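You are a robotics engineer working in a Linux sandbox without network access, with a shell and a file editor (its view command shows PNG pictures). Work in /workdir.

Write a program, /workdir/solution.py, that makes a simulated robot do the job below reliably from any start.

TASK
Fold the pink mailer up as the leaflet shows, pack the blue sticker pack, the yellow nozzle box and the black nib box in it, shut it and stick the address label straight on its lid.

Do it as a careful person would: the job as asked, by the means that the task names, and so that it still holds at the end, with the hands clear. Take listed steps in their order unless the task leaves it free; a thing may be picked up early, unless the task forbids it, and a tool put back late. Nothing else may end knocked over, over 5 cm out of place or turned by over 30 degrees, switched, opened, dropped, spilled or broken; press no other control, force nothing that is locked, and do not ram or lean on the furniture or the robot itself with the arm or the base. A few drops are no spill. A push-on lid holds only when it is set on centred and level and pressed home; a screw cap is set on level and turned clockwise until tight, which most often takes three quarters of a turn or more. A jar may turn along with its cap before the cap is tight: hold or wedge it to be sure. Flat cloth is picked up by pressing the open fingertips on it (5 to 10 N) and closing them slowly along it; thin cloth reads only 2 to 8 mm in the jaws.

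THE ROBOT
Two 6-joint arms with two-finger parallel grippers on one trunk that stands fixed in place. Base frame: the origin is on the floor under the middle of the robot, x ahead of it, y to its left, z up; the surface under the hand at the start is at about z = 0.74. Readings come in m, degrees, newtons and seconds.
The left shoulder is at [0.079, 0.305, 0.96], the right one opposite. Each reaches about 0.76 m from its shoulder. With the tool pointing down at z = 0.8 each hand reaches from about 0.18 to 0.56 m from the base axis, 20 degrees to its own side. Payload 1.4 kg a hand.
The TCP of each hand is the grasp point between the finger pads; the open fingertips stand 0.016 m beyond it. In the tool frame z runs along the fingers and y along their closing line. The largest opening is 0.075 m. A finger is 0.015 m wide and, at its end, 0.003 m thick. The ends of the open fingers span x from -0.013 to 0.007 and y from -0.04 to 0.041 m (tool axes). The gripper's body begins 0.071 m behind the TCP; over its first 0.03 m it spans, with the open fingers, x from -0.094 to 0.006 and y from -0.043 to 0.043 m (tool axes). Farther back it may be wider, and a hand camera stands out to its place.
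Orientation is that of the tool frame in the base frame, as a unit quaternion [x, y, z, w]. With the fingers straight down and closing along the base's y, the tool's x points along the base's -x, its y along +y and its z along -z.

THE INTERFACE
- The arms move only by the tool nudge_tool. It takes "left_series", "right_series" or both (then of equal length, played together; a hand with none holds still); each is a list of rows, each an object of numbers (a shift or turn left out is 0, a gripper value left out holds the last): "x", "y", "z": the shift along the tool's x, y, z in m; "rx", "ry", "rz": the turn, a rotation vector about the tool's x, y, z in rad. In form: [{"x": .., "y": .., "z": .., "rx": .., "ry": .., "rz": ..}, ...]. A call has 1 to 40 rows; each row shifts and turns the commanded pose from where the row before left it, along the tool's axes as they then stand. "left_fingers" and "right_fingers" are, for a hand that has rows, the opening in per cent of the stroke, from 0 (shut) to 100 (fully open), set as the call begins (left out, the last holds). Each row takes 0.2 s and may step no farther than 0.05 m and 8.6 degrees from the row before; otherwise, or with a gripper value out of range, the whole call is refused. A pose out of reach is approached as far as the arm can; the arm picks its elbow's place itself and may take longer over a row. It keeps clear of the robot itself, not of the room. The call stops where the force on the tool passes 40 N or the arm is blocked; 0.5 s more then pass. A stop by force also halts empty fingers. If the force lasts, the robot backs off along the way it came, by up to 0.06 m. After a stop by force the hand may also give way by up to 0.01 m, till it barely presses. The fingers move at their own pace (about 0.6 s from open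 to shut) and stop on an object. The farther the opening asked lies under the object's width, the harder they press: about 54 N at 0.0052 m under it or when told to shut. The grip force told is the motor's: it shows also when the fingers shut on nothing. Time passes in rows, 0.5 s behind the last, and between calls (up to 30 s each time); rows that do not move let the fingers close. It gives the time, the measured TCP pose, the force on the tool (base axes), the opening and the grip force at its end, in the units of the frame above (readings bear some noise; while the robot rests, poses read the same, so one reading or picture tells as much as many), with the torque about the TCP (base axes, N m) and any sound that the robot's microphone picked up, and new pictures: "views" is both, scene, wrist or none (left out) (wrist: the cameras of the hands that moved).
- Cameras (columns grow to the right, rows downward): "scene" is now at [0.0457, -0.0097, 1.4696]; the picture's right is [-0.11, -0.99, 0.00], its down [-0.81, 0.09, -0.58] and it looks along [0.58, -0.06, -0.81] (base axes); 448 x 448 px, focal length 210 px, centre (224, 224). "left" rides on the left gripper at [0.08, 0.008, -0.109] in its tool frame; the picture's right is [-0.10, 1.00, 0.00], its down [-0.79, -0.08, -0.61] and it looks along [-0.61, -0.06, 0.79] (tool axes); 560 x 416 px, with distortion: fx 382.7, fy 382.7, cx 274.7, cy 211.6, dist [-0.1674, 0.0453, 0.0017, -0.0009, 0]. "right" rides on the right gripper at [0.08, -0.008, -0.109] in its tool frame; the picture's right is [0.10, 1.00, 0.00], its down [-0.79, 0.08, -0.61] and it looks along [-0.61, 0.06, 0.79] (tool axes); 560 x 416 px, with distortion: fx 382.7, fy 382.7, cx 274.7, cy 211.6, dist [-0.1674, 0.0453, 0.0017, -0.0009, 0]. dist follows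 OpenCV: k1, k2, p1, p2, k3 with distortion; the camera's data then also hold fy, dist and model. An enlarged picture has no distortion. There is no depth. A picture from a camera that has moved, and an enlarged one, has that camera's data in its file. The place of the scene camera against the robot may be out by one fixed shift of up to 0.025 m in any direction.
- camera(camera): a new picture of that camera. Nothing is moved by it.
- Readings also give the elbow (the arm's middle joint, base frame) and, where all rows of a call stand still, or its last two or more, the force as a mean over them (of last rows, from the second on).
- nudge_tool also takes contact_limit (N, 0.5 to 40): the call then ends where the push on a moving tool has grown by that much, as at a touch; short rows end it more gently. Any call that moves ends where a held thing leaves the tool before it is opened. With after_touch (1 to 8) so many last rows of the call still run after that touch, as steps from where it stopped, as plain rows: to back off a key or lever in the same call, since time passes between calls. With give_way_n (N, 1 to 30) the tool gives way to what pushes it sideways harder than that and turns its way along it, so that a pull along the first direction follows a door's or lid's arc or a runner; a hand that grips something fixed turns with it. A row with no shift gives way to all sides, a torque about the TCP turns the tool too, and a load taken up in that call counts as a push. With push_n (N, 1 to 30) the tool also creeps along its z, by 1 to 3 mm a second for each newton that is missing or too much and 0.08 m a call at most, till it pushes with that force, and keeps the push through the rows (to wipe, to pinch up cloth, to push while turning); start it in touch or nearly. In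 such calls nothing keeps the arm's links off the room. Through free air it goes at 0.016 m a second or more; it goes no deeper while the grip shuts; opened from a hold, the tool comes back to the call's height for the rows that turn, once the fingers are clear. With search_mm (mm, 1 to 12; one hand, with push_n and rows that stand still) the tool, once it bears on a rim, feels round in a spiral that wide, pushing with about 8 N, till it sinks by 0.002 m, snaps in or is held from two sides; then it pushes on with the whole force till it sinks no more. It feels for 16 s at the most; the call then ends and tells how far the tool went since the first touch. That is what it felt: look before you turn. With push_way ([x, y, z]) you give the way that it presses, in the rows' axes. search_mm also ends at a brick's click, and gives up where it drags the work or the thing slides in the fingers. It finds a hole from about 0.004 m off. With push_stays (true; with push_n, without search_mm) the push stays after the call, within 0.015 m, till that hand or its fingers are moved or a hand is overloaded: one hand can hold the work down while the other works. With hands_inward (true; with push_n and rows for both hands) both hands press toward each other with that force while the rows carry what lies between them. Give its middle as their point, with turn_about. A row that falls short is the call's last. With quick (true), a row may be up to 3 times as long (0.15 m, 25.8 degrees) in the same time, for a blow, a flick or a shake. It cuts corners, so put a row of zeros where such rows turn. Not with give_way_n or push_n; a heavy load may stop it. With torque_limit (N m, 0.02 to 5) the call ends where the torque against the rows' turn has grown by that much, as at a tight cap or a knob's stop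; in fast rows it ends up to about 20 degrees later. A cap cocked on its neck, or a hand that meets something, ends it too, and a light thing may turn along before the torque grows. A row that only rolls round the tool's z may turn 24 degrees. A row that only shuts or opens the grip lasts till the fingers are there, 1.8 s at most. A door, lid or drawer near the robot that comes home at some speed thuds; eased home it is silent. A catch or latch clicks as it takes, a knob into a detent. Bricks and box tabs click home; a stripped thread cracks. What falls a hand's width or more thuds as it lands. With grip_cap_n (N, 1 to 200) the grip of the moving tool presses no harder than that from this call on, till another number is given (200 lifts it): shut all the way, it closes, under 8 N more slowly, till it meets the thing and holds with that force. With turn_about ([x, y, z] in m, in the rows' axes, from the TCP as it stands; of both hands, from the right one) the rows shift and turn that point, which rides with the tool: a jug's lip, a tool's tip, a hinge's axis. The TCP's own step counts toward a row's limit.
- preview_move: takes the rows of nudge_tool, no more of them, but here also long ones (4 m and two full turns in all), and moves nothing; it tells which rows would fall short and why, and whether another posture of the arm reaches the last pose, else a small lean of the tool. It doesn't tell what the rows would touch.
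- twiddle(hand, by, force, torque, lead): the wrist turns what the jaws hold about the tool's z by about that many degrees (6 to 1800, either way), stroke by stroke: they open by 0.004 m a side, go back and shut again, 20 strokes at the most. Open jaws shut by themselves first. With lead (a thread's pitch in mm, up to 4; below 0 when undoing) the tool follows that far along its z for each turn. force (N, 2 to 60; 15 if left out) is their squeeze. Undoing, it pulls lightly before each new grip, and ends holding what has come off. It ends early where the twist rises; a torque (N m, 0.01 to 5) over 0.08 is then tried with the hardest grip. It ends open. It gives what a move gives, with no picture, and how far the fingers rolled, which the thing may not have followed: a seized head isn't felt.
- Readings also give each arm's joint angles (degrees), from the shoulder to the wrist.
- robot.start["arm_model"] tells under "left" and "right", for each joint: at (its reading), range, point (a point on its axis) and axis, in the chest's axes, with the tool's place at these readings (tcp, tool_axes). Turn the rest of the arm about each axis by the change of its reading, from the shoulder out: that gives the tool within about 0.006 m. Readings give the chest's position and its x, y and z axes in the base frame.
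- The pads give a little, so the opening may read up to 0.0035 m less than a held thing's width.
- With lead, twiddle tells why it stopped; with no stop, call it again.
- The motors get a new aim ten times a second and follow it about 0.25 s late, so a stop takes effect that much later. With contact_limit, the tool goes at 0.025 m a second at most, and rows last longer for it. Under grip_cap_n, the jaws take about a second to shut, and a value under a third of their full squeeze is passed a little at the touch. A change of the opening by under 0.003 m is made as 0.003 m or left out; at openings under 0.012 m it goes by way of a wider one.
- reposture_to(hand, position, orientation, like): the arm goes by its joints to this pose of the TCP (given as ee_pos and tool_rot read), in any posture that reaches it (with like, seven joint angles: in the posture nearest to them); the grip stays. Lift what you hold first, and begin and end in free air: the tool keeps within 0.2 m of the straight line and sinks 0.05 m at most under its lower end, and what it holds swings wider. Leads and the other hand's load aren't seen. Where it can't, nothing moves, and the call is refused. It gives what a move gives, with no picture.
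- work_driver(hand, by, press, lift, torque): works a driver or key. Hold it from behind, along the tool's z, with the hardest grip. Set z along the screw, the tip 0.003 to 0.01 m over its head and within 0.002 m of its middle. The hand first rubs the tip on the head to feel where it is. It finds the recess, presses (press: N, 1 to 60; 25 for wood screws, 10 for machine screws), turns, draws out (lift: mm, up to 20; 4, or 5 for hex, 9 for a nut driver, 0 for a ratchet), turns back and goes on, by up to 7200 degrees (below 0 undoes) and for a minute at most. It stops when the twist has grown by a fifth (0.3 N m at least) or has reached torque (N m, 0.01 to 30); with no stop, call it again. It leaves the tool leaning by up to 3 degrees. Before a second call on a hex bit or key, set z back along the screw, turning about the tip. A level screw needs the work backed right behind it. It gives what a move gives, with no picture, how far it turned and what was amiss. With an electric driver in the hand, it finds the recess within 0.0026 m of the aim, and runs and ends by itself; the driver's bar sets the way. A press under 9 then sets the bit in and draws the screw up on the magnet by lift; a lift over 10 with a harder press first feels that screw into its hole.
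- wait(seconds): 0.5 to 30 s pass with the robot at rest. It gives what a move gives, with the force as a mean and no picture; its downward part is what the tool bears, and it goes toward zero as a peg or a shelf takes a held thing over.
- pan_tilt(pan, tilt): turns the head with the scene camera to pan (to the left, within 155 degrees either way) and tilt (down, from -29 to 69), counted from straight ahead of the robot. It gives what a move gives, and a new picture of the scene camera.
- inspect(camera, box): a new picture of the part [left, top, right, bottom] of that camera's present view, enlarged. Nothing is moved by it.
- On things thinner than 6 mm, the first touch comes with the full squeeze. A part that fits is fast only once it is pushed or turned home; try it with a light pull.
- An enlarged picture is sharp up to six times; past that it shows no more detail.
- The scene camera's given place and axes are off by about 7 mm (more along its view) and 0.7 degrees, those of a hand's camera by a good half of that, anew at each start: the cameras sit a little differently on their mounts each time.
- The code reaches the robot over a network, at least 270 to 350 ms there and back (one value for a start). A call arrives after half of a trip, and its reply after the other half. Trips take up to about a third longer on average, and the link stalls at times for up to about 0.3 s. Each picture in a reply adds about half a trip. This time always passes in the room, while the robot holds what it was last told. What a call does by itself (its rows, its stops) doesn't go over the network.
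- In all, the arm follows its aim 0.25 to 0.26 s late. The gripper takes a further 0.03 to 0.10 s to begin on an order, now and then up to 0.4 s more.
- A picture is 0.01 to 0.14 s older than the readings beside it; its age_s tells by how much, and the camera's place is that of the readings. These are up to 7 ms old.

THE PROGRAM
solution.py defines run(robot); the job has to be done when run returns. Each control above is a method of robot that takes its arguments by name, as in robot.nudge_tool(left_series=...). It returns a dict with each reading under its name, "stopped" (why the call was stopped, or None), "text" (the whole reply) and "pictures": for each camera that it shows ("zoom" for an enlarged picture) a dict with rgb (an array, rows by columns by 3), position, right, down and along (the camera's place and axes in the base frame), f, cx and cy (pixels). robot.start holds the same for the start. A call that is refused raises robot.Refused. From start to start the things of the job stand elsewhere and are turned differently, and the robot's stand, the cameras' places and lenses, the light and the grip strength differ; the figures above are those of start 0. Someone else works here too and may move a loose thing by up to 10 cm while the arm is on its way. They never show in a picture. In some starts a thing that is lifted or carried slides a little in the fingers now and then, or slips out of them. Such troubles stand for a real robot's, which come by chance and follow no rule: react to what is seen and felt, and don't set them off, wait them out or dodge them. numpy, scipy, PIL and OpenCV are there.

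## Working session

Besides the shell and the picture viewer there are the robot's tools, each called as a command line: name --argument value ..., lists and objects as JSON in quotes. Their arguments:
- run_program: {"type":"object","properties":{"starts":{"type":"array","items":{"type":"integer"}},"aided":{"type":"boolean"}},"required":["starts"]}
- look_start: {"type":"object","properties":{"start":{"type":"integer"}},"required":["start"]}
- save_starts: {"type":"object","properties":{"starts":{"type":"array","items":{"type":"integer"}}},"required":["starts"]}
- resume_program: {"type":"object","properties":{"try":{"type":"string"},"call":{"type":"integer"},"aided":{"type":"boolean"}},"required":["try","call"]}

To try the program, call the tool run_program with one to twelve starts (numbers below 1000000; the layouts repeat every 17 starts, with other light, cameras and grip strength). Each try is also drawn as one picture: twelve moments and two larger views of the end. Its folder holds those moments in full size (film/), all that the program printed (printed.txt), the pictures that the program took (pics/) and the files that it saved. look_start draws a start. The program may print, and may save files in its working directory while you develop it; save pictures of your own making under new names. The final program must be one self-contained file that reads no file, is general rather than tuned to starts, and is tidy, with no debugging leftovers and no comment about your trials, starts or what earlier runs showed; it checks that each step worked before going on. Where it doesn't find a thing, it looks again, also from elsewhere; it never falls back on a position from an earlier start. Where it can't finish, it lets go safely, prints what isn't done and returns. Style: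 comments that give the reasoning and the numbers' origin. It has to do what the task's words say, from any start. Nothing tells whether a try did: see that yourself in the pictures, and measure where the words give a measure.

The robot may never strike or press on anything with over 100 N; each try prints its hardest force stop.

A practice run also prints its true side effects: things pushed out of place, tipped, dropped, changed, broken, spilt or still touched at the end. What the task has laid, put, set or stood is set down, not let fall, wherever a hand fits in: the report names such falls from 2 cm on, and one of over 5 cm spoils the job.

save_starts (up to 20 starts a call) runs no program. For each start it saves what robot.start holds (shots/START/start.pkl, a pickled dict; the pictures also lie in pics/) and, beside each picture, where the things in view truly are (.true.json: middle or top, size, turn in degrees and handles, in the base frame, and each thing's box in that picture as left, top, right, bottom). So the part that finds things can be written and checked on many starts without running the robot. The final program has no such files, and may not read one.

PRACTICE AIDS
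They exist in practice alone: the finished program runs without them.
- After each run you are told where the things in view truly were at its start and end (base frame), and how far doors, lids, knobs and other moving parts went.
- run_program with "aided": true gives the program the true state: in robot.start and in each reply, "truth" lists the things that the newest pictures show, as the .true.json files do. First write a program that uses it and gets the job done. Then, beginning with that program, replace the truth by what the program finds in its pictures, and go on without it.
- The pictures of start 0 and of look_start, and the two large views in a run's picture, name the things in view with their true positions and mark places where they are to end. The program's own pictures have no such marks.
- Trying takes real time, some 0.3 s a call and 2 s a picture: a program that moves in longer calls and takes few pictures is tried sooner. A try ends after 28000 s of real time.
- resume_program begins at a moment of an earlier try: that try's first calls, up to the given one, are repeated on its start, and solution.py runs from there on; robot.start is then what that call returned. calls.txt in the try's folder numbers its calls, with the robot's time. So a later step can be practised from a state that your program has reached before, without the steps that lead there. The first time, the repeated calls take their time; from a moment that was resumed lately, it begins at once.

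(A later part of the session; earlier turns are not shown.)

```bash
cd /workdir && cat src/f_fold.py
```

```text
PALM = vec(6, 0, -71)                   # the front edge of the gripper's body in the tool frame
WIDE = 64.0                             # the opening at which one finger works and the other is clear


class Folding(Seeing):
    """Steps 2 to 5 of the leaflet."""

    def achieve(self, trouble, done, action, *creases, tries=3):
        """Repeat `action` until a look at the mailer and its `creases` shows that it is `done`."""
        while not done():
            if tries == 0:
                raise Failed(trouble)
            tries -= 1
            action()
            self.look(*creases)

    def near(self):
        """The hand on whose side the mailer stands."""
        return RIGHT if self.box.origin[1] < 25 else LEFT

    def lift_edge(self, side, edge, inward, length, rot, top=60):
        """Raise a flat flap by friction: a fingertip is pushed against its edge and led along its arc."""
        arm, edge, point = self.rig.arm[side], vec(*edge, 0), finger(rot, -inward, WIDE)

        def at(place, force=ZERO):
            return self.at(place, rot, force, point)

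        def arc(angle):
            radial, up = cos(angle) * inward - sin(angle) * Z, sin(angle) * inward + cos(angle) * Z
            return at(start + length * (inward - radial), min(8, 4 + 1.5 * angle) * radial + min(angle / 5, 2) * up)
        for clearance in (6, 8, 4.5):
            clear = edge - clearance * inward
            self.rig.move(side, [at(clear + 25 * Z), at(clear + 8 * Z)], 25, gap=WIDE, hold=1)
            aim = clear + (clear + 8 * Z - self.felt(side))
            self.rig.move(side, at(aim, -8 * Z), 3, hold=1)
            self.st('touch', side) #dbg
            # The rubber tip sticks to the table till its load is nearly gone. Eased off by half a
            # millimetre a row it then slides into the edge; any faster and it shoots over the card.
            start = aim + self.felt(side)[2] * Z + clearance * inward
            rises = [*np.arange(0, 3.5, 0.5), 3.6, 4.4, 6, 8.5, 12, 17, 22]
            self.rig.move(side, [at(start, 4 * inward - 4 * Z)] + [arc(np.degrees(rise / length)) for rise in rises])
            self.st('22', side, -side) #dbg
            # A tip that has slipped off springs inward by the 17 mm or so that the push bends the arm.
            lifted = (self.felt(side) - edge) @ inward < 13
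            if lifted:
                self.rig.move(side, [arc(a) for a in range(26, top + 1, 6)])
                self.st('top', side, -side) #dbg
            self.rig.move(side, [arm.aim.moved(force=arm.aim.force / 3), arm.aim.moved(self.box.rot @ (8 * Z - 30 * inward))], 12)
            if lifted:
                return True
        return False

    def fold_flat(self, side, crease, inward, length, rot, hold, start, push, end=180):
        """Push a flap that rests at `start` over until it lies on the card: only then does it rest upright."""
        crease, radius, point = vec(*crease, CARD), length - 20, finger(rot, -inward, WIDE)
        # The fingertip lies under the flap, 15 mm down the slanting pad from where the edge touches.
        under = min(15, length * sin(start) + 1) * ((rot[:, 2] @ inward) / -rot[2, 2] * inward - Z)

        def at(place, force=ZERO):
            return self.at(crease + place, rot, force, point)

        def on_edge(angle, force, short=0.0):
            return at(under + length * sin(angle) * Z - (length * cos(angle) + short) * inward, force * inward)

        def on_face(angle, force=0.0):
            return at(radius * (sin(angle) * Z - cos(angle) * inward), force * (sin(angle) * inward + cos(angle) * Z))
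        self.rig.move(side, [on_edge(start, 0, 14).moved(40 * Z), on_edge(start, 0, 14)], 25, gap=WIDE)
        # The tip rises with the flap's edge at first: sliding up the pad it would lock by friction.
        rise = [on_edge(a, push) for a in np.linspace(start + 5, 45, 4)] if start < 40 else []
        self.rig.move(side, [on_edge(start, 0, -1), on_edge(start + 1, 0.6 * push)] + rise, 8)
        self.st('45', side, -side) #dbg
        self.rig.move(side, [on_edge(max(a, start + 1), push * share) for a, share in ((56, 0.9), (67, 0.75), (78, 0.65))], 10)
        self.st('78', side, -side) #dbg
        self.rig.move(side, [on_face(a, 0.7 * push) for a in range(92, 130, 12)], 10)
        self.st('128', side, -side) #dbg
        flat = [on_face(a) for a in range(140, 170, 12)] + [at(radius * inward + 3 * Z, -8 * Z)]
        self.rig.move(side, flat if end == 180 else on_face(end, 0.7 * push), 10, hold=hold)
        self.st('flat', side, -side) #dbg
        self.rig.move(side, [on_face(a) for a in (min(150, end), 120, 90)] + [at(height * Z - 25 * inward) for height in (radius, 95)], 25)
        self.st('rest', side) #dbg

    def slide_blank(self, target):
        """Two fingertips on the side walls slide and turn the blank."""
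        way = turn(Z, -wrap(self.box.yaw - target.yaw) / 2) @ U
        rot = {s: target.rot @ tool(-V, (s * U, 12), (-V, 8)) for s in NAME}
        frames = [Frame(*(self.box.origin + k * (target.origin - self.box.origin))[:2],
                        self.box.yaw + k * wrap(target.yaw - self.box.yaw)) for k in np.linspace(0, 1.2, 7)]
        spots = {s: [f.world(s * 140 * way + CARD * Z) for f in frames] for s in NAME}
        self.hop({s: Pose(p[0] + 10 * Z, rot[s]) for s, p in spots.items()}, 110, {LEFT: 0, RIGHT: 0})
        self.rig.go({s: [Pose(p[0], rot[s]), Pose(p[0], rot[s], -12 * Z)] for s, p in spots.items()}, 6, hold=1)
        # Under this load the middle of the tips reads 2.3 mm over the table when they are on the card.
        for arm in self.rig.arm.values():
            arm.lengthen(np.clip(arm.here().place[2] - 2.3, -4, 4) if not MOCK else 0)
        print('longer', *[round(arm.longer, 1) for arm in self.rig.arm.values()]) #dbg
        slip = {s: self.rig.arm[s].here().place - p[0] for s, p in spots.items()}
        # The card slides on the table at a third of the load; the rubber tips hold three times that.
        pull = {s: 4 * (p[-1] - p[0]) / max(10, np.linalg.norm(p[-1] - p[0])) - 12 * Z for s, p in spots.items()}
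        self.rig.go({s: [Pose(q, rot[s], pull[s]) for q in p[1:]] for s, p in spots.items()}, 15)
        aims = {s: p[-1] for s, p in spots.items()}
        for _ in range(2):
            lag = {s: (spots[s][-1] + slip[s] - self.rig.arm[s].here().place) * (U + V) for s in NAME}
            if max(map(np.linalg.norm, lag.values())) > 3:
                aims = {s: aims[s] + lag[s] for s in NAME}
                self.rig.go({s: Pose(aims[s], rot[s], pull[s]) for s in NAME}, 8)
        ends = {s: self.rig.arm[s].here().place * (U + V) + CARD * Z for s in NAME}
        self.rig.go({s: [Pose(p, rot[s], -12 * Z), Pose(p, rot[s]), Pose(p + 30 * Z, rot[s])] for s, p in ends.items()}, 12)
        self.box = target

    def square_blank(self, target, slack):
        """Slide the blank to `target` unless it lies there already, to within `slack` mm."""
        def there():
            miss = self.box.origin - target.origin
            return abs(miss[0]) < slack and abs(miss[1]) < 2 * slack and abs(wrap(self.box.yaw - target.yaw)) < slack / 2
        self.achieve("the blank does not slide into place", there, lambda: self.slide_blank(target), tries=5)

    def crease_back_ear(self, side):
        out, angle = side * U, self.angles.get(("back ear", side), 0)
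        rot = tool(-V, (out, 8), (-V, 4))
        self.take_stand(side, self.at((side * (130 if angle < 10 else 175), 92, 40 + angle), rot),
                        (-side * 35, 45), tool(-V, (-out, 25), (-V, 10)), 22, 100)
        self.st('hold', -side) #dbg
        if angle >= 10 or self.lift_edge(side, (side * 159.5, 92), -out, 60, rot):
            self.fold_flat(side, (side * 100, 92), -out, 60, tool(-V, (out, 22), (-V, 10)), 5, max(16, angle - 8), 3)
            self.angles["back ear", side] = 95
        self.unload(-side)

    def pinch_front(self, side):
        """The front crease is too stiff for a push on the edge alone. So one fingertip stands on the crease,
        the other closes into the thumb notch, and the hand rolls over the first one."""
        arm, rot, far = self.rig.arm[side], tool(side * U, (-V, 2)), vec(0, -64, CARD)
        point = finger(rot, V, OPEN)
        self.hop({side: self.at(far + 8 * Z, rot, ZERO, point), -side: self.at((-side * 200, 0, 150), tool(-V, (-side * U, 15)))},
                 60, {side: OPEN, -side: 0}, hold=1)
        aim = far + (far + 8 * Z - self.felt(side))
        # 20 N bends the wrist enough to level the two tips on table and card.
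        self.rig.move(side, [self.at(aim, rot, ZERO, point), self.at(aim - 37 * V - 2 * Z, rot, -20 * Z)], 3, hold=1)
        self.st('press', side) #dbg
        pinched = self.rig.move(side, arm.aim, gap=0, hold=6, grip_cap_n=12) and arm.gap > 55
        self.st('shut', side) #dbg
        if pinched or MOCK:
            point = finger(rot, V, arm.gap if not MOCK else 62)
            pivot = self.box.local(arm.here(point).place)
            self.rig.move(side, [self.at(pivot, turn(-U, a) @ rot, -22 * Z, point)
                                 for a in (1, 2, 3, 4, 6, 8, 10, 12, 15, 18, 21, 25, 30, 35)], hold=8)
            self.st('35', side) #dbg
        self.rig.move(side, arm.aim.moved(), gap=OPEN, hold=2)
        self.rig.move(side, [arm.aim.moved(20 * Z), self.at((0, -95, 75), rot)], 25)
        self.st('rest') #dbg
        self.angles["front"] = 15

    def fold_front(self, side):
        out, angle = side * U, self.angles.get("front", 0)
        if angle < 8:
            return self.pinch_front(side)
        rot, hold, u = tool(out, (out, 31), (-V, 6)), tool(-V, (V, 3), (-out, 38)), side * 70
        self.take_stand(side, self.at((u, -111 - angle / 2, 50 + angle / 2), rot), (side * 3, 28), hold, 30, 60 + angle / 2)
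        self.st('hold', -side) #dbg
        holder = self.rig.arm[-side].aim
        self.rig.move(-side, holder.moved(force=holder.force - 4 * self.box.rot @ V))
        self.hint({'front': 90}) #dbg
        self.fold_flat(side, (u, -64), V, 71, rot, 30, 12 if angle < 24 else angle - 3, 8, 138)
        self.unload(-side)
        self.angles["front"] = 81

    def sweep(self, side, crease, along, inward, rot, radius, gap, squeeze, hold):
        """Fold a flap flat in the air. It runs out `along` from the crease and is to turn `inward`."""
        point = finger(rot, inward, gap)
        arc = [self.at(crease + radius * (cos(a) * along + sin(a) * inward), rot, ZERO, point)
               for a in range(-50, 161, 15)]
        self.rig.move(side, arc, 12)
        self.st('swept', side, -side) #dbg
        self.rig.move(side, self.at(crease - radius * along + 2 * inward, rot), 5, gap=0, hold=hold, grip_cap_n=squeeze)
        self.st('clamped', side, -side) #dbg

    def fold_front_ear(self, side):
        out = side * U
        rot, hold = tool(out, (out, 33)), tool(-out, (-out, 33))
        self.rig.go({-side: self.way_to(-side, self.at((-side * 68, -64, 50), hold), 110),
                     side: self.way_to(side, self.at((side * 123, -92, 42), rot, ZERO, finger(rot, V, 52)), 110)},
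                    gaps={side: 52, -side: 50})
        self.rig.grip(-side, 0, grip_cap_n=40)
        self.st('wall held', -side) #dbg
        self.sweep(side, vec(side * 100, -64, 42), out, V, rot, 36, 52, 15, 10)
        self.rig.move(side, self.at((side * 64, -62, 42), rot), gap=52, hold=2)
        self.rig.move(side, [self.at((side * 64, -62, 100), rot)], 20)
        self.rig.grip(-side, 50)
        self.angles["front ear", side] = 95
        self.st('ear', side) #dbg

    def raise_side(self, side):
        out = side * U
        rot, hold = tool(-V, (out, 8)), tool(-V, (-V, 15), (-out, 18))
        self.take_stand(side, self.at((side * 220, 0, 40 + self.angles.get(("inner", side), 0)), rot), (-side * 12, -5), hold, 22, 130)
        self.st('hold', -side) #dbg
        if self.angles.get(("inner", side), 0) < 12 and not self.lift_edge(side, (side * 249.4, 0), -out, 72, rot):
            return self.unload(-side)
        self.rig.move(side, self.at((side * 262, 0, 95), rot), 25)
        self.rig.grip(side, 0)
        self.rig.move(side, [self.at((side * 262, 0, 14), rot), self.at((side * 252, 0, 7), rot)], 25)
        rot = tool(-V, (out, 25))
        self.st('before', side) #dbg
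        self.rig.move(side, [self.at((side * (103 + 118 * cos(a)), 0, 118 * sin(a)), tool(-V, (out, min(25, 8 + a / 2))))
                             for a in range(10, 61, 10)], 15)
        self.st(60, side, -side) #dbg
        self.rig.move(side, [self.at((side * (103 + 118 * cos(a)), 0, 118 * sin(a)), rot) for a in range(70, 101, 10)]
                      + [self.at((side * 62, 0, 100), rot)], 15)
        self.st(110, side, -side) #dbg
        self.rig.move(side, [self.at((side * 110, 0, 118), rot), self.at((side * 170, 0, 105), rot),
                             self.at((side * 200, 0, 105), rot), self.at((side * 200, 0, 160), rot)], 25)
        self.angles.update({("outer", side): 36, ("top", side): 10, ("inner", side): 30})
        self.st('rest', side) #dbg
        self.unload(-side)

    def raise_back(self, side):
        """Swing the back wall upright by its ears, hand over hand. This hand ends up holding it."""
        crease = vec(0, 64, CARD / 2)

        def on_ear(hand, slant, angle, above=0.0):
            """The hand on its ear, leaning `slant` degrees less than the wall has turned."""
            rot = tool(-V, (-V, angle - slant))
            return self.at(crease + turn(U, angle) @ vec(hand * 99, 38, 38) - above * rot[:, 2], rot)
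        grips = ((side, -6, min(self.angles.get("back", 0), 30), 33), (-side, 19, 32, 57), (side, 44, 56, 85))
        self.hop({hand: on_ear(hand, slant, start, 45) for hand, slant, start, _ in grips[:2]}, 130, {LEFT: 36, RIGHT: 36})
        for i, (hand, slant, start, end) in enumerate(grips):
            self.rig.move(hand, [on_ear(hand, slant, start, 45), on_ear(hand, slant, start)], 20)
            # A card reads 2 mm in the jaws.
            held = self.rig.grip(hand, 0, grip_cap_n=200) > 1
            held = True if MOCK else held #dbg
            self.st('ear held', hand) #dbg
            if not held:
                self.let_go()
                return False
            if i:
                self.rig.grip(-hand, 36)
                aside = on_ear(-hand, 30, 57, 60) if i == 1 else self.at((-hand * 170, 0, 130), tool(-V, (-V, 30), (-hand * U, 20)))
                self.rig.move(-hand, [on_ear(-hand, grips[i - 1][1], start, 40), aside], 25)
            self.hint({'back': (start + end) / 2}) if i == 9 else 0 #dbg
            self.rig.move(hand, [on_ear(hand, slant, a) for a in np.linspace(start, end, 6)[1:]])
            self.hint({'back': end}) #dbg
            self.st('swung', hand) #dbg
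        # The push on the ear keeps the floor flat on the table against the crease's spring.
        self.rig.move(side, on_ear(side, 44, 85).moved(force=-14 * Z), hold=1)
        self.st('held', side) #dbg
        return True

    def roll_side(self, side):
        """Raise a side's outer wall and roll its inner wall over the ears until both tabs click into the floor."""
        arm, out, v = self.rig.arm[side], side * U, 24
        self.rig.heard = ""

        def rot(tilt):
            return tool(-V, (-V, 44), (out, tilt))

        def inner(centre, radius, angle, tilt, push=0.0, gap=44):
            """The inner fingertip `angle` inward of straight above `centre`, pushing on along its arc."""
            radial, onward = cos(angle) * Z - sin(angle) * out, -sin(angle) * Z - cos(angle) * out
            return self.at(103 * out + (v - 2) * V + centre * Z + radius * radial, rot(tilt), push * onward, finger(rot(tilt), -out, gap) + 6 * U)

        def astride(tilt, gap, z, force):
            """The outer finger lies against the outer wall: with its tip, or leaning inward with its face."""
            return self.at((side * (104.5 + max(0.0, -sin(tilt)) * (73 - z)), v, z), rot(tilt), -force * Z, finger(rot(tilt), out, gap))

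        def on_ridge(z, force):
            return self.at((side * 99.5, v - 65, z), rot(0), -force * Z, PALM)

        def locked():
            return "click" in self.rig.heard or MOCK and self.mock_click
        for reach in (36, 44):
            self.hop({side: inner(1.5, 140, -62, 20)}, 135, {side: 44})
            self.st('ready', side, -side); self.mock_click = False #dbg
            self.hint({(k, side): 90 for k in ('outer', 'top', 'inner')}) #dbg
            self.rig.move(side, [inner(1.5, reach + r, a, tilt, 1.5)
                                 for r, a, tilt in ((80, -52, 24), (74, -35, 32), (70, -15, 40), (70, 0, 40))], 10)
            self.st('up', side, -side) #dbg
            for way in (((1, 25, 40, 110), (1, 50, 40, 155), (0.9, 75, 40, 190)), ((0.85, 100, 38, 210), (0.85, 120, 32, 230))):
                self.rig.move(side, [inner(73, share * reach, a, tilt, moment / reach) for share, a, tilt, moment in way], reach / 8, hold=1)
                self.st(way[-1][1], side, -side) #dbg
            # A tip that has slipped off the ridge springs outward past the wall.
            if self.felt(side) @ out < 103 or MOCK:
                break
            self.rig.move(side, arm.here().moved(self.box.rot @ (50 * out + 30 * Z)))
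        else:
            raise Failed(f"the {NAME[side]} inner wall does not fold")
        for tilt, gap, z, force in ((14, 32, 42, 3), (0, 26, 30, 1)):
            self.insist(side, astride(tilt, gap, z, force), 8, gap=gap, hold=1, grip_cap_n=20)
            self.st(tilt, side, -side) #dbg
        for _ in range(4):
            # A hard squeeze lays the inner wall flat. Rocking the hand frees a wall whose tabs drag on the floor.
            for tilt in (-6, 0, -8, 0):
                self.insist(side, astride(tilt, 16, 29, 0), 8, gap=0, hold=5, grip_cap_n=200)
                self.st('squeezed', side, -side) #dbg
                if arm.gap < 11.5:
                    break
            self.insist(side, astride(0, 10, 29, 0), gap=15, hold=1)
            self.st('eased', side, -side) #dbg
            # Rolling the ridge over takes about 20 N from the palm, which the friction of a firm grip would bear
            # instead. So the fingers close to just under the 9.7 mm of the three layers, which brings the tabs
            # over their slots, and open again once the tabs are in.
            self.insist(side, astride(0, 10, 26, 0), gap=9.1, hold=2)
            self.st('light', side, -side) #dbg
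            for gap in (None, 8.4, 6):
                self.insist(side, on_ridge(76, 19), 3, gap=gap, hold=3)
                self.st('palm', side, -side); self.mock_click = True #dbg
                self.insist(side, on_ridge(75.5, 19), gap=14, hold=3)
                self.st('open', side, -side) #dbg
                if locked():
                    return self.insist(side, on_ridge(76, 9), gap=5, hold=2, grip_cap_n=20)
            self.rig.move(side, on_ridge(83, 0), gap=18, hold=1)
        raise Failed(f"the tabs of the {NAME[side]} wall do not lock")

    def roll_sides(self, holder):
        for _ in range(3):
            if self.raise_back(holder):
                break
            self.look("back")
        else:
            raise Failed("the back wall's ears cannot be taken")
        self.roll_side(-holder)
        self.unload(holder)
        self.rig.grip(holder, 40)
        self.st('let go', LEFT, RIGHT) #dbg
        self.roll_side(holder)
        # Both hands now slide the box to where the lid is easiest to reach, on the patch that the blank covered.
        grips = {s: self.rig.arm[s].here() for s in NAME}
        start, self.box = self.box, Frame(410, self.box.origin[1] - np.clip(self.box.origin[1], -145, 145), 0)
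        self.rig.go({s: [grip, self.at(start.local(grip.place), start.rot.T @ grip.rot)] for s, grip in grips.items()}, 15, hold=1)
        self.rig.go({s: self.rig.arm[s].aim for s in NAME}, gaps={LEFT: 36, RIGHT: 36}, hold=3)
        self.rig.go({s: self.rig.arm[s].aim.moved(100 * Z) for s in NAME}, 25)
        self.angles = {key: 90.0 for key in PANELS if key != "floor" and "lid" not in lineage(key)} | {"lid": 0.0}
        self.st('rolled', LEFT, RIGHT) #dbg
```

```bash
cd /workdir && cat src/a_motion.py src/d_hands.py src/j_job.py src/z_run.py
```

```text
from contextlib import suppress
from functools import partial

import cv2
import numpy as np
from scipy.ndimage import map_coordinates
from scipy.optimize import least_squares
from scipy.spatial.transform import Rotation

# All lengths are in mm, angles in degrees and forces in N. The world frame is the base frame
# lowered to the table top. The box frame has its origin under the middle of the mailer's floor,
# U to the right along the front wall, V toward the lid and Z up.
U, V, Z = np.eye(3)
ZERO = np.zeros(3)
TABLE = np.array([0.0, 0.0, 740.0])
LEFT, RIGHT = -1, 1                     # a side is the sign of its U coordinate
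NAME = {LEFT: "left", RIGHT: "right"}
TIP = np.array([0.0, 0.0, 16.0])        # the fingertips in the tool frame
OPEN = 75.0


class Failed(Exception):
    """A step did not work and cannot be mended."""


def vec(*values):
    return np.array(values, float)


def sin(angle):
    return np.sin(np.radians(angle))


def cos(angle):
    return np.cos(np.radians(angle))


def wrap(angle, period=360.0):
    return (angle + period / 2) % period - period / 2


def cross(a, b):
    """The cross product along the last axis, several times quicker than numpy's for small arrays."""
    return a[..., [1, 2, 0]] * b[..., [2, 0, 1]] - a[..., [2, 0, 1]] * b[..., [1, 2, 0]]


def spin(rotvec):
    """The matrix of a rotation vector in radians."""
    return cv2.Rodrigues(np.asarray(rotvec, float))[0]


def turn(axis, angle):
    return spin(np.radians(angle) * np.asarray(axis, float) / np.linalg.norm(axis))


def unspin(matrix):
    return Rotation.from_matrix(matrix).as_rotvec()


def tool(camera, *leans):
    """Fingers down with the hand camera toward `camera`; each (way, angle) tips the wrist that way."""
    rot = np.column_stack([camera, cross(-Z, camera), -Z])
    for way, angle in leans:
        rot = turn(cross(Z, way), angle) @ rot
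    return rot


def finger(rot, way, gap):
    """The inner edge, in the tool frame, of the tip of the finger that lies toward `way`."""
    return TIP + np.sign(rot[:, 1] @ way) * gap / 2 * V


class Frame:
    """A place and a turn on the table. Yaw 0 is square to the robot, with V pointing ahead."""

    def __init__(self, x, y, yaw):
        self.origin, self.yaw = vec(x, y, 0), yaw
        self.rot = turn(Z, yaw - 90)

    def world(self, points):
        return np.asarray(points) @ self.rot.T + self.origin

    def local(self, points):
        return (np.asarray(points) - self.origin) @ self.rot

    def pose(self, place, rot, force=ZERO, point=TIP):
        return Pose(self.world(place), self.rot @ rot, self.rot @ force, point)


class Pose:
    """The tool's `point` at `place`, turned by `rot` and pushing with `force`, in the world frame."""

    def __init__(self, place, rot, force=ZERO, point=TIP):
        self.place, self.rot, self.force, self.point = place, rot, force, point

    def at(self, point):
        return self.place + self.rot @ (point - self.point)

    def moved(self, shift=ZERO, force=ZERO):
        return Pose(self.place + shift, self.rot, force, self.point)

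    def toward(self, other, share):
        start = self.at(other.point)
        return Pose(start + share * (other.place - start),
                    spin(share * unspin(other.rot @ self.rot.T)) @ self.rot,
                    self.force + share * (other.force - self.force), other.point)


class Arm:
    """One arm: its kinematics, how it truly stands against its readings, and its last command."""

    JOINTS = [0, 1, 3, 4, 5, 6]         # the third of the seven listed joints is fixed
    # N mm per radian, measured by pressing on the table. Commanding the deflection that a force
    # causes lets a soft arm push with a known force and keep its fingertip in place.
    STIFFNESS = 1000 * vec(270, 430, 270, 18, 18, 11)

    def __init__(self, start, side):
        self.name = NAME[side]
        model = start["arm_model"][self.name]
        chest, axes = 1000 * np.array(start["chest position"]) - TABLE, np.array(start["chest axes"])
        self.home = np.radians(model["at"])[self.JOINTS]
        self.low, self.high = np.radians(model["range"])[self.JOINTS].T
        self.points = 1000 * np.array(model["point"])[self.JOINTS] @ axes + chest
        self.axes = np.array(model["axis"])[self.JOINTS] @ axes
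        self.axes /= np.linalg.norm(self.axes, axis=1, keepdims=True)
        self.tcp = 1000 * np.array(model["tcp"]) @ axes + chest
        self.rot = spin(unspin((np.array(model["tool_axes"]) @ axes).T))
        self.offsets = np.zeros(6)      # true joint angles less the read ones
        self.shift = np.zeros(3)        # true place of the shoulder less the modelled one
        self.mount = np.zeros(6)        # the hand camera's error on its mount: shift, rotation vector
        self.longer = 0.0               # how much lower the fingertips touch than the camera showed
        self.read(start)
        self.rebase()

    def read(self, reply):
        self.joints = np.radians(reply[self.name + "_joint angles"])[self.JOINTS]
        self.reading = (1000 * np.array(reply[self.name + "_ee_pos"]) - TABLE,
                        Rotation.from_quat(reply[self.name + "_tool_rot"]).as_matrix())
        self.gap = 1000 * reply[self.name + "_finger_gap"]
        self.force = np.array(reply[self.name + "_force"])

    def rebase(self):
        """After a stop the robot's command is the pose that it has reached."""
        self.command, self.aim, self.seed = self.reading, self.here(), self.joints + self.offsets

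    def chain(self, joints):
        """The TCP, the tool's rotation, and a point and the axis of each joint."""
        rot, shift, points, axes = np.eye(3), ZERO, np.empty((6, 3)), np.empty((6, 3))
        for i in range(6):
            points[i], axes[i] = rot @ self.points[i] + shift, rot @ self.axes[i]
            step = spin(axes[i] * (joints[i] - self.home[i]))
            rot, shift = step @ rot, step @ (shift - points[i]) + points[i]
        return rot @ self.tcp + shift, rot @ self.rot, points, axes

    def true_pose(self, joints, reading):
        """The read pose, corrected by what the joint offsets do to the model."""
        place, rot = self.chain(joints)[:2]
        true_place, true_rot = self.chain(joints + self.offsets)[:2]
        return reading[0] + true_place - place + self.shift, true_rot @ rot.T @ reading[1]

    def here(self, point=TIP):
        place, rot = self.true_pose(self.joints, self.reading)
        return Pose(place + rot @ point, rot, ZERO, point)

    def lengthen(self, error):
        self.longer, self.shift = self.longer + error, self.shift - error * Z
        self.aim = self.aim.moved(-error * Z, self.aim.force)

    def solve(self, pose, seed=None, margin=1.0):
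        """True joint angles for a pose, `margin` degrees inside their limits, and the miss in mm."""
        joints = self.seed if seed is None else seed
        target, room = pose.at(ZERO) - self.shift, np.radians(margin)
        for _ in range(40):
            place, rot, points, axes = self.chain(joints)
            error = np.r_[target - place, 200 * unspin(pose.rot @ rot.T)]
            if np.linalg.norm(error) < 0.02:
                break
            jacobian = np.r_[cross(axes, place - points).T, 200 * axes.T]
            step = jacobian.T @ np.linalg.solve(jacobian @ jacobian.T + 50 * np.eye(6), error)
            joints = np.clip(joints + step / max(1, np.abs(step).max() / 0.4),
                             self.low + self.offsets + room, self.high + self.offsets - room)
        return joints, np.linalg.norm(error)

    def order(self, pose):
        """The pose to command, in the robot's own terms, so that the tool truly gets to `pose`."""
        self.seed, self.miss = self.solve(pose)
        if self.miss > 1:               # at a joint's limit the search can stray; start it afresh
            self.seed, self.miss = min((self.seed, self.miss), self.solve(pose, self.home), key=lambda found: found[1])
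        points, axes = self.chain(self.seed)[2:]
        bend = cross(axes, pose.place - self.shift - points) @ pose.force / self.STIFFNESS
        return self.chain(np.clip(self.seed - self.offsets + bend, self.low + 0.01, self.high - 0.01))[:2]


def as_series(rows):
    return [dict(zip(("x", "y", "z", "rx", "ry", "rz"), map(float, row))) for row in rows]


class Rig:
    """Both arms and the cameras, moved through lists of poses."""

    def __init__(self, robot):
        self.robot = robot
        self.arm = {side: Arm(robot.start, side) for side in NAME}
        self.reply = robot.start
        self.heard = ""
        self.adrift = set()             # hands whose command is only roughly known since a stop
        self.slack = {}                 # holds that a stop has undone, to be taken up before the next move

    def take(self, reply):
        self.reply = reply
        self.heard += reply["text"]
        for arm in self.arm.values():
            arm.read(reply)
        return reply

    def rows(self, ways, step):
        """Commands for each hand along its way; the hands reach their n-th poses together."""
        commands = {side: [self.arm[side].command] for side in ways}
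        for i in range(max(map(len, ways.values()))):
            legs = {side: (self.arm[side].aim, way[min(i, len(way) - 1)]) for side, way in ways.items()}
            count = 1
            for a, b in legs.values():
                length = max(np.linalg.norm(b.at(p) - a.at(p)) for p in (ZERO, b.point))
                angle = np.degrees(np.linalg.norm(unspin(b.rot @ a.rot.T)))
                # Forces are ramped by 5 N a row, so that the arm does not ring.
                count = max(count, length / step, angle / 7.5, np.linalg.norm(b.force - a.force) / 5)
            count = int(np.ceil(count - 1e-6))
            for k in range(1, count + 1):
                for side, (a, b) in legs.items():
                    commands[side].append(self.arm[side].order(a.toward(b, k / count)))
                    self.arm[side].aim = b
        rows = {side: [] for side in ways}
        for k in range(len(commands[side]) - 1):
            legs = {side: (*c[k], c[k + 1][0] - c[k][0], unspin(c[k][1].T @ c[k + 1][1]))
                    for side, c in commands.items()}
            # A row may step 50 mm and 8.6 degrees (0.15 rad) at most.
            parts = int(max(max(np.linalg.norm(d) / 49, np.linalg.norm(w) / 0.147)
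                            for _, _, d, w in legs.values())) + 1
            for side, (_, rot, shift, twist) in legs.items():
                for j in range(parts):
                    local = (rot @ spin(twist * j / parts)).T @ shift / 1000
                    rows[side].append(np.r_[local, twist] / parts)
        return rows

    def go(self, ways, step=45.0, gaps=None, hold=0, views=None, **options):
        """Move along `ways` (side: a pose or a list of them) at `step` mm a row, then rest `hold` rows.

        `gaps` (side: opening) are set as the move begins. Returns whether the move ran to its end.
        """
        slack, self.slack = {side: pose for side, pose in self.slack.items() if side not in ways}, {}
        if slack:
            self.go(slack)
        ways = {side: way if isinstance(way, list) else [way] for side, way in ways.items()}
        rows = {side: r + [np.zeros(6)] * hold for side, r in self.rows(ways, step).items()}
        total = len(next(iter(rows.values())))
        for first in range(0, total, 40):
            call = dict(options, views=views) if views and first + 40 >= total else dict(options)
            for side, series in rows.items():
                arm, series = self.arm[side], series[first:first + 40]
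                call[arm.name + "_series"] = as_series(series)
                if gaps and side in gaps:
                    call[arm.name + "_fingers"] = float(np.clip(100 * gaps[side] / OPEN, 0, 100))
                for row in series:
                    place, rot = arm.command
                    arm.command = place + rot @ (1000 * row[:3]), rot @ spin(row[3:])
            reply = self.take(self.robot.nudge_tool(**call))
            short = [side for side in NAME if reply["stopped"] or NAME[side] + " hand out of reach" in reply["text"]]
            for side in short:
                if side not in ways and self.arm[side].aim.force.any():
                    self.slack[side] = self.arm[side].aim
                self.arm[side].rebase()
                self.adrift.add(side)
            if short:
                return False
        return True

    def anchor(self, side):
        """Tell a hand in free air its command outright. Rows are relative, so a command
        that a stop has turned by 3 degrees would be 20 mm out at the end of a long move."""
        arm = self.arm[side]
        place, rot = arm.command
        with suppress(self.robot.Refused):
            self.take(self.robot.reposture_to(hand=arm.name, position=((place + TABLE) / 1000).tolist(),
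                                              orientation=Rotation.from_matrix(rot).as_quat().tolist(),
                                              like=self.reply[arm.name + "_joint angles"]))
            self.adrift.discard(side)

    def reaches(self, side, way):
        """Whether the robot, which also minds its own body, could take a hand along a way."""
        arm = self.arm[side]
        seed, commands = arm.seed, [arm.command]
        for a, b in zip([arm.aim] + way, way):
            commands += [arm.order(a.toward(b, share)) for share in (0.25, 0.5, 0.75, 1)]
        arm.seed = seed
        rows = [np.r_[rot.T @ (next_place - place) / 1000, unspin(rot.T @ next_rot)]
                for (place, rot), (next_place, next_rot) in zip(commands, commands[1:])]
        return "short" not in self.robot.preview_move(**{arm.name + "_series": as_series(rows)})["text"]

    def move(self, side, way, step=45.0, gap=None, **options):
        return self.go({side: way}, step, None if gap is None else {side: gap}, **options)

    def grip(self, side, gap, hold=3, **options):
        """Set the opening without moving. Returns the opening reached."""
        self.move(side, self.arm[side].aim, gap=gap, hold=hold, **options)
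        return self.arm[side].gap


class Hands:
    """Moves that all steps share. Places are in the box frame."""

    def at(self, place, rot, force=ZERO, point=TIP):
        return self.box.pose(vec(*place), rot, force, point)

    def felt(self, side):
        """Where the point that the hand was last aimed by has got to."""
        arm = self.rig.arm[side]
        return self.box.local(arm.here(arm.aim.point).place)

    def way_to(self, side, pose, height):
        """Straight up to `height`, across and down to `pose`."""
        now = self.rig.arm[side].aim
        rise = [p.moved(max(0.0, height - p.at(TIP)[2]) * Z) for p in (now, pose)]
        return rise + [pose]

    def hop(self, poses, height, gaps=None, **options):
        for side in self.rig.adrift & set(poses):
            self.rig.move(side, self.way_to(side, poses[side], height)[0])
            self.rig.anchor(side)
        return self.rig.go({side: self.way_to(side, pose, height) for side, pose in poses.items()},
                           gaps=gaps, **options)

    def unload(self, side):
        """End a push before the hand leaves, or its sprung-back arm would drag the card."""
        return self.rig.move(side, self.rig.arm[side].aim.moved())

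    def insist(self, side, pose, step=45.0, **options):
        """A move with card in the fingers. Card that gives way counts as a lost hold and stops the call."""
        return any(self.rig.move(side, pose, step, **options) for _ in range(3))

    def let_go(self):
        """End all pushes, open the fingers and draw them back out of the work."""
        arms = self.rig.arm
        self.rig.go({s: arm.here() for s, arm in arms.items()})
        self.rig.go({s: arm.aim for s, arm in arms.items()}, gaps={s: arm.gap + 25 for s, arm in arms.items()}, hold=3)
        self.rig.go({s: arm.aim.moved(60 * Z - 30 * arm.aim.rot[:, 2]) for s, arm in arms.items()}, 20)

    def take_stand(self, side, pose, place, rot, force, height):
        """This hand goes to `pose`; the other holds the card down at `place` with its shut fingertips."""
        work, hold = self.way_to(side, pose, height), self.way_to(-side, self.at((*place, 14), rot), height)
        # The working hand makes room before the other comes in.
        self.rig.go({side: work, -side: hold[:1] + hold}, gaps={side: WIDE, -side: 0})
        self.st('hop') #dbg
        self.press(-side, place, rot, force)

    def press(self, side, place, rot, force):
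        self.rig.move(side, [self.at((*place, 8), rot), self.at((*place, CARD), rot, -5 * Z)], 6, hold=1)
        self.rig.move(side, self.at((*place, self.felt(side)[2]), rot, (4 - force) * Z))


class Job(Labelling):
    def __init__(self, robot):
        self.rig = Rig(robot)
        self.scene_error, self.angles, self.places = np.zeros(6), {}, {}

    def bend(self, crease, least, action, *others, tries=3):
        """Repeat `action` until a crease rests at `least` degrees or more."""
        name = crease if isinstance(crease, str) else f"{NAME[crease[1]]} {crease[0]}"
        self.achieve(f"the {name} panel is not folded", lambda: self.angles.get(crease, 0) >= least, action, crease, *others, tries=tries)

    def lay_out(self):
        self.station = choose_place(self.scene, self.box, self.table[0][0], self.places["address label"],
                                    [self.places[name] for name in GOODS]) if not MOCK else Frame(*MOCK_BOX)
        print('station', self.table, self.station.origin, self.station.yaw) #dbg
        self.slide_blank(self.station)
        self.look()
        self.square_blank(self.station, 6)

    def flat_step(self, crease, least, action, *others, tries=3):
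        """As long as both sides lie flat, a blank that has strayed can be slid back first."""
        def attempt():
            if max(self.angles.get((name, s), 0) for name in ("outer", "inner") for s in NAME) < 10:
                self.square_blank(self.station, 14)
            action()
        self.bend(crease, least, attempt, *others, tries=tries)

    def roll(self):
        self.roll_sides(self.near())
        self.look()

    def shut(self):
        self.bend("lid", 82, self.shut_lid, "tuck", tries=4)

    def give_up(self):
        """Set down what is being carried, let go and clear the work."""
        arm = self.rig.arm[RIGHT]
        if arm.gap > 30 and self.rig.reply["right_gripper_force"] > 5:
            self.rig.move(RIGHT, arm.here().moved((5 - arm.here().place[2]) * Z), 10, contact_limit=10)
        self.let_go()
        self.park()

    def steps(self):
        """The leaflet's steps, each as a name and what is to be done."""
        def sides(name, crease, least, action, *others, tries=4):
            return [(name.format(NAME[s]), partial(self.flat_step, (crease, s), least, partial(action, s),
                                                   *[(other, s) for other in others], tries=tries)) for s in NAME]
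        return [
            ("find the things", self.survey),
            ("lay the blank out", self.lay_out),
            ("fold the front wall", partial(self.flat_step, "front", 70, lambda: self.fold_front(self.near()), tries=7)),
            *sides("fold the {} front ear", "front ear", 78, self.fold_front_ear),
            *sides("fold the {} back ear", "back ear", 78, self.crease_back_ear),
            *sides("raise the {} side", "outer", 22, self.raise_side, "inner"),
            ("lock the side walls", self.roll),
            ("pack the goods", self.pack),
            *[(f"fold the {NAME[s]} wing", partial(self.bend, ("wing", s), 80, partial(self.fold_wing, s)))
              for s in (RIGHT, LEFT)],
            ("fold the tuck", partial(self.bend, "tuck", 35, lambda: self.fold_tuck(-self.near()))),
            ("shut the lid", self.shut),
            ("stick the label on", self.label_lid),
            ("see that the lid has stayed shut", self.shut),
        ]


def run(robot):
    job = Job(robot)
    steps = job.steps()
    for number, (_, step) in enumerate(steps):
        try:
            step()
        except (Failed, robot.Refused) as trouble:
            print(f"Stopped: {trouble}. Not done: {', '.join(name for name, _ in steps[number:])}.")
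            with suppress(robot.Refused):
                job.give_up()
            return
    print("The mailer is folded, packed, shut and labelled.")
```

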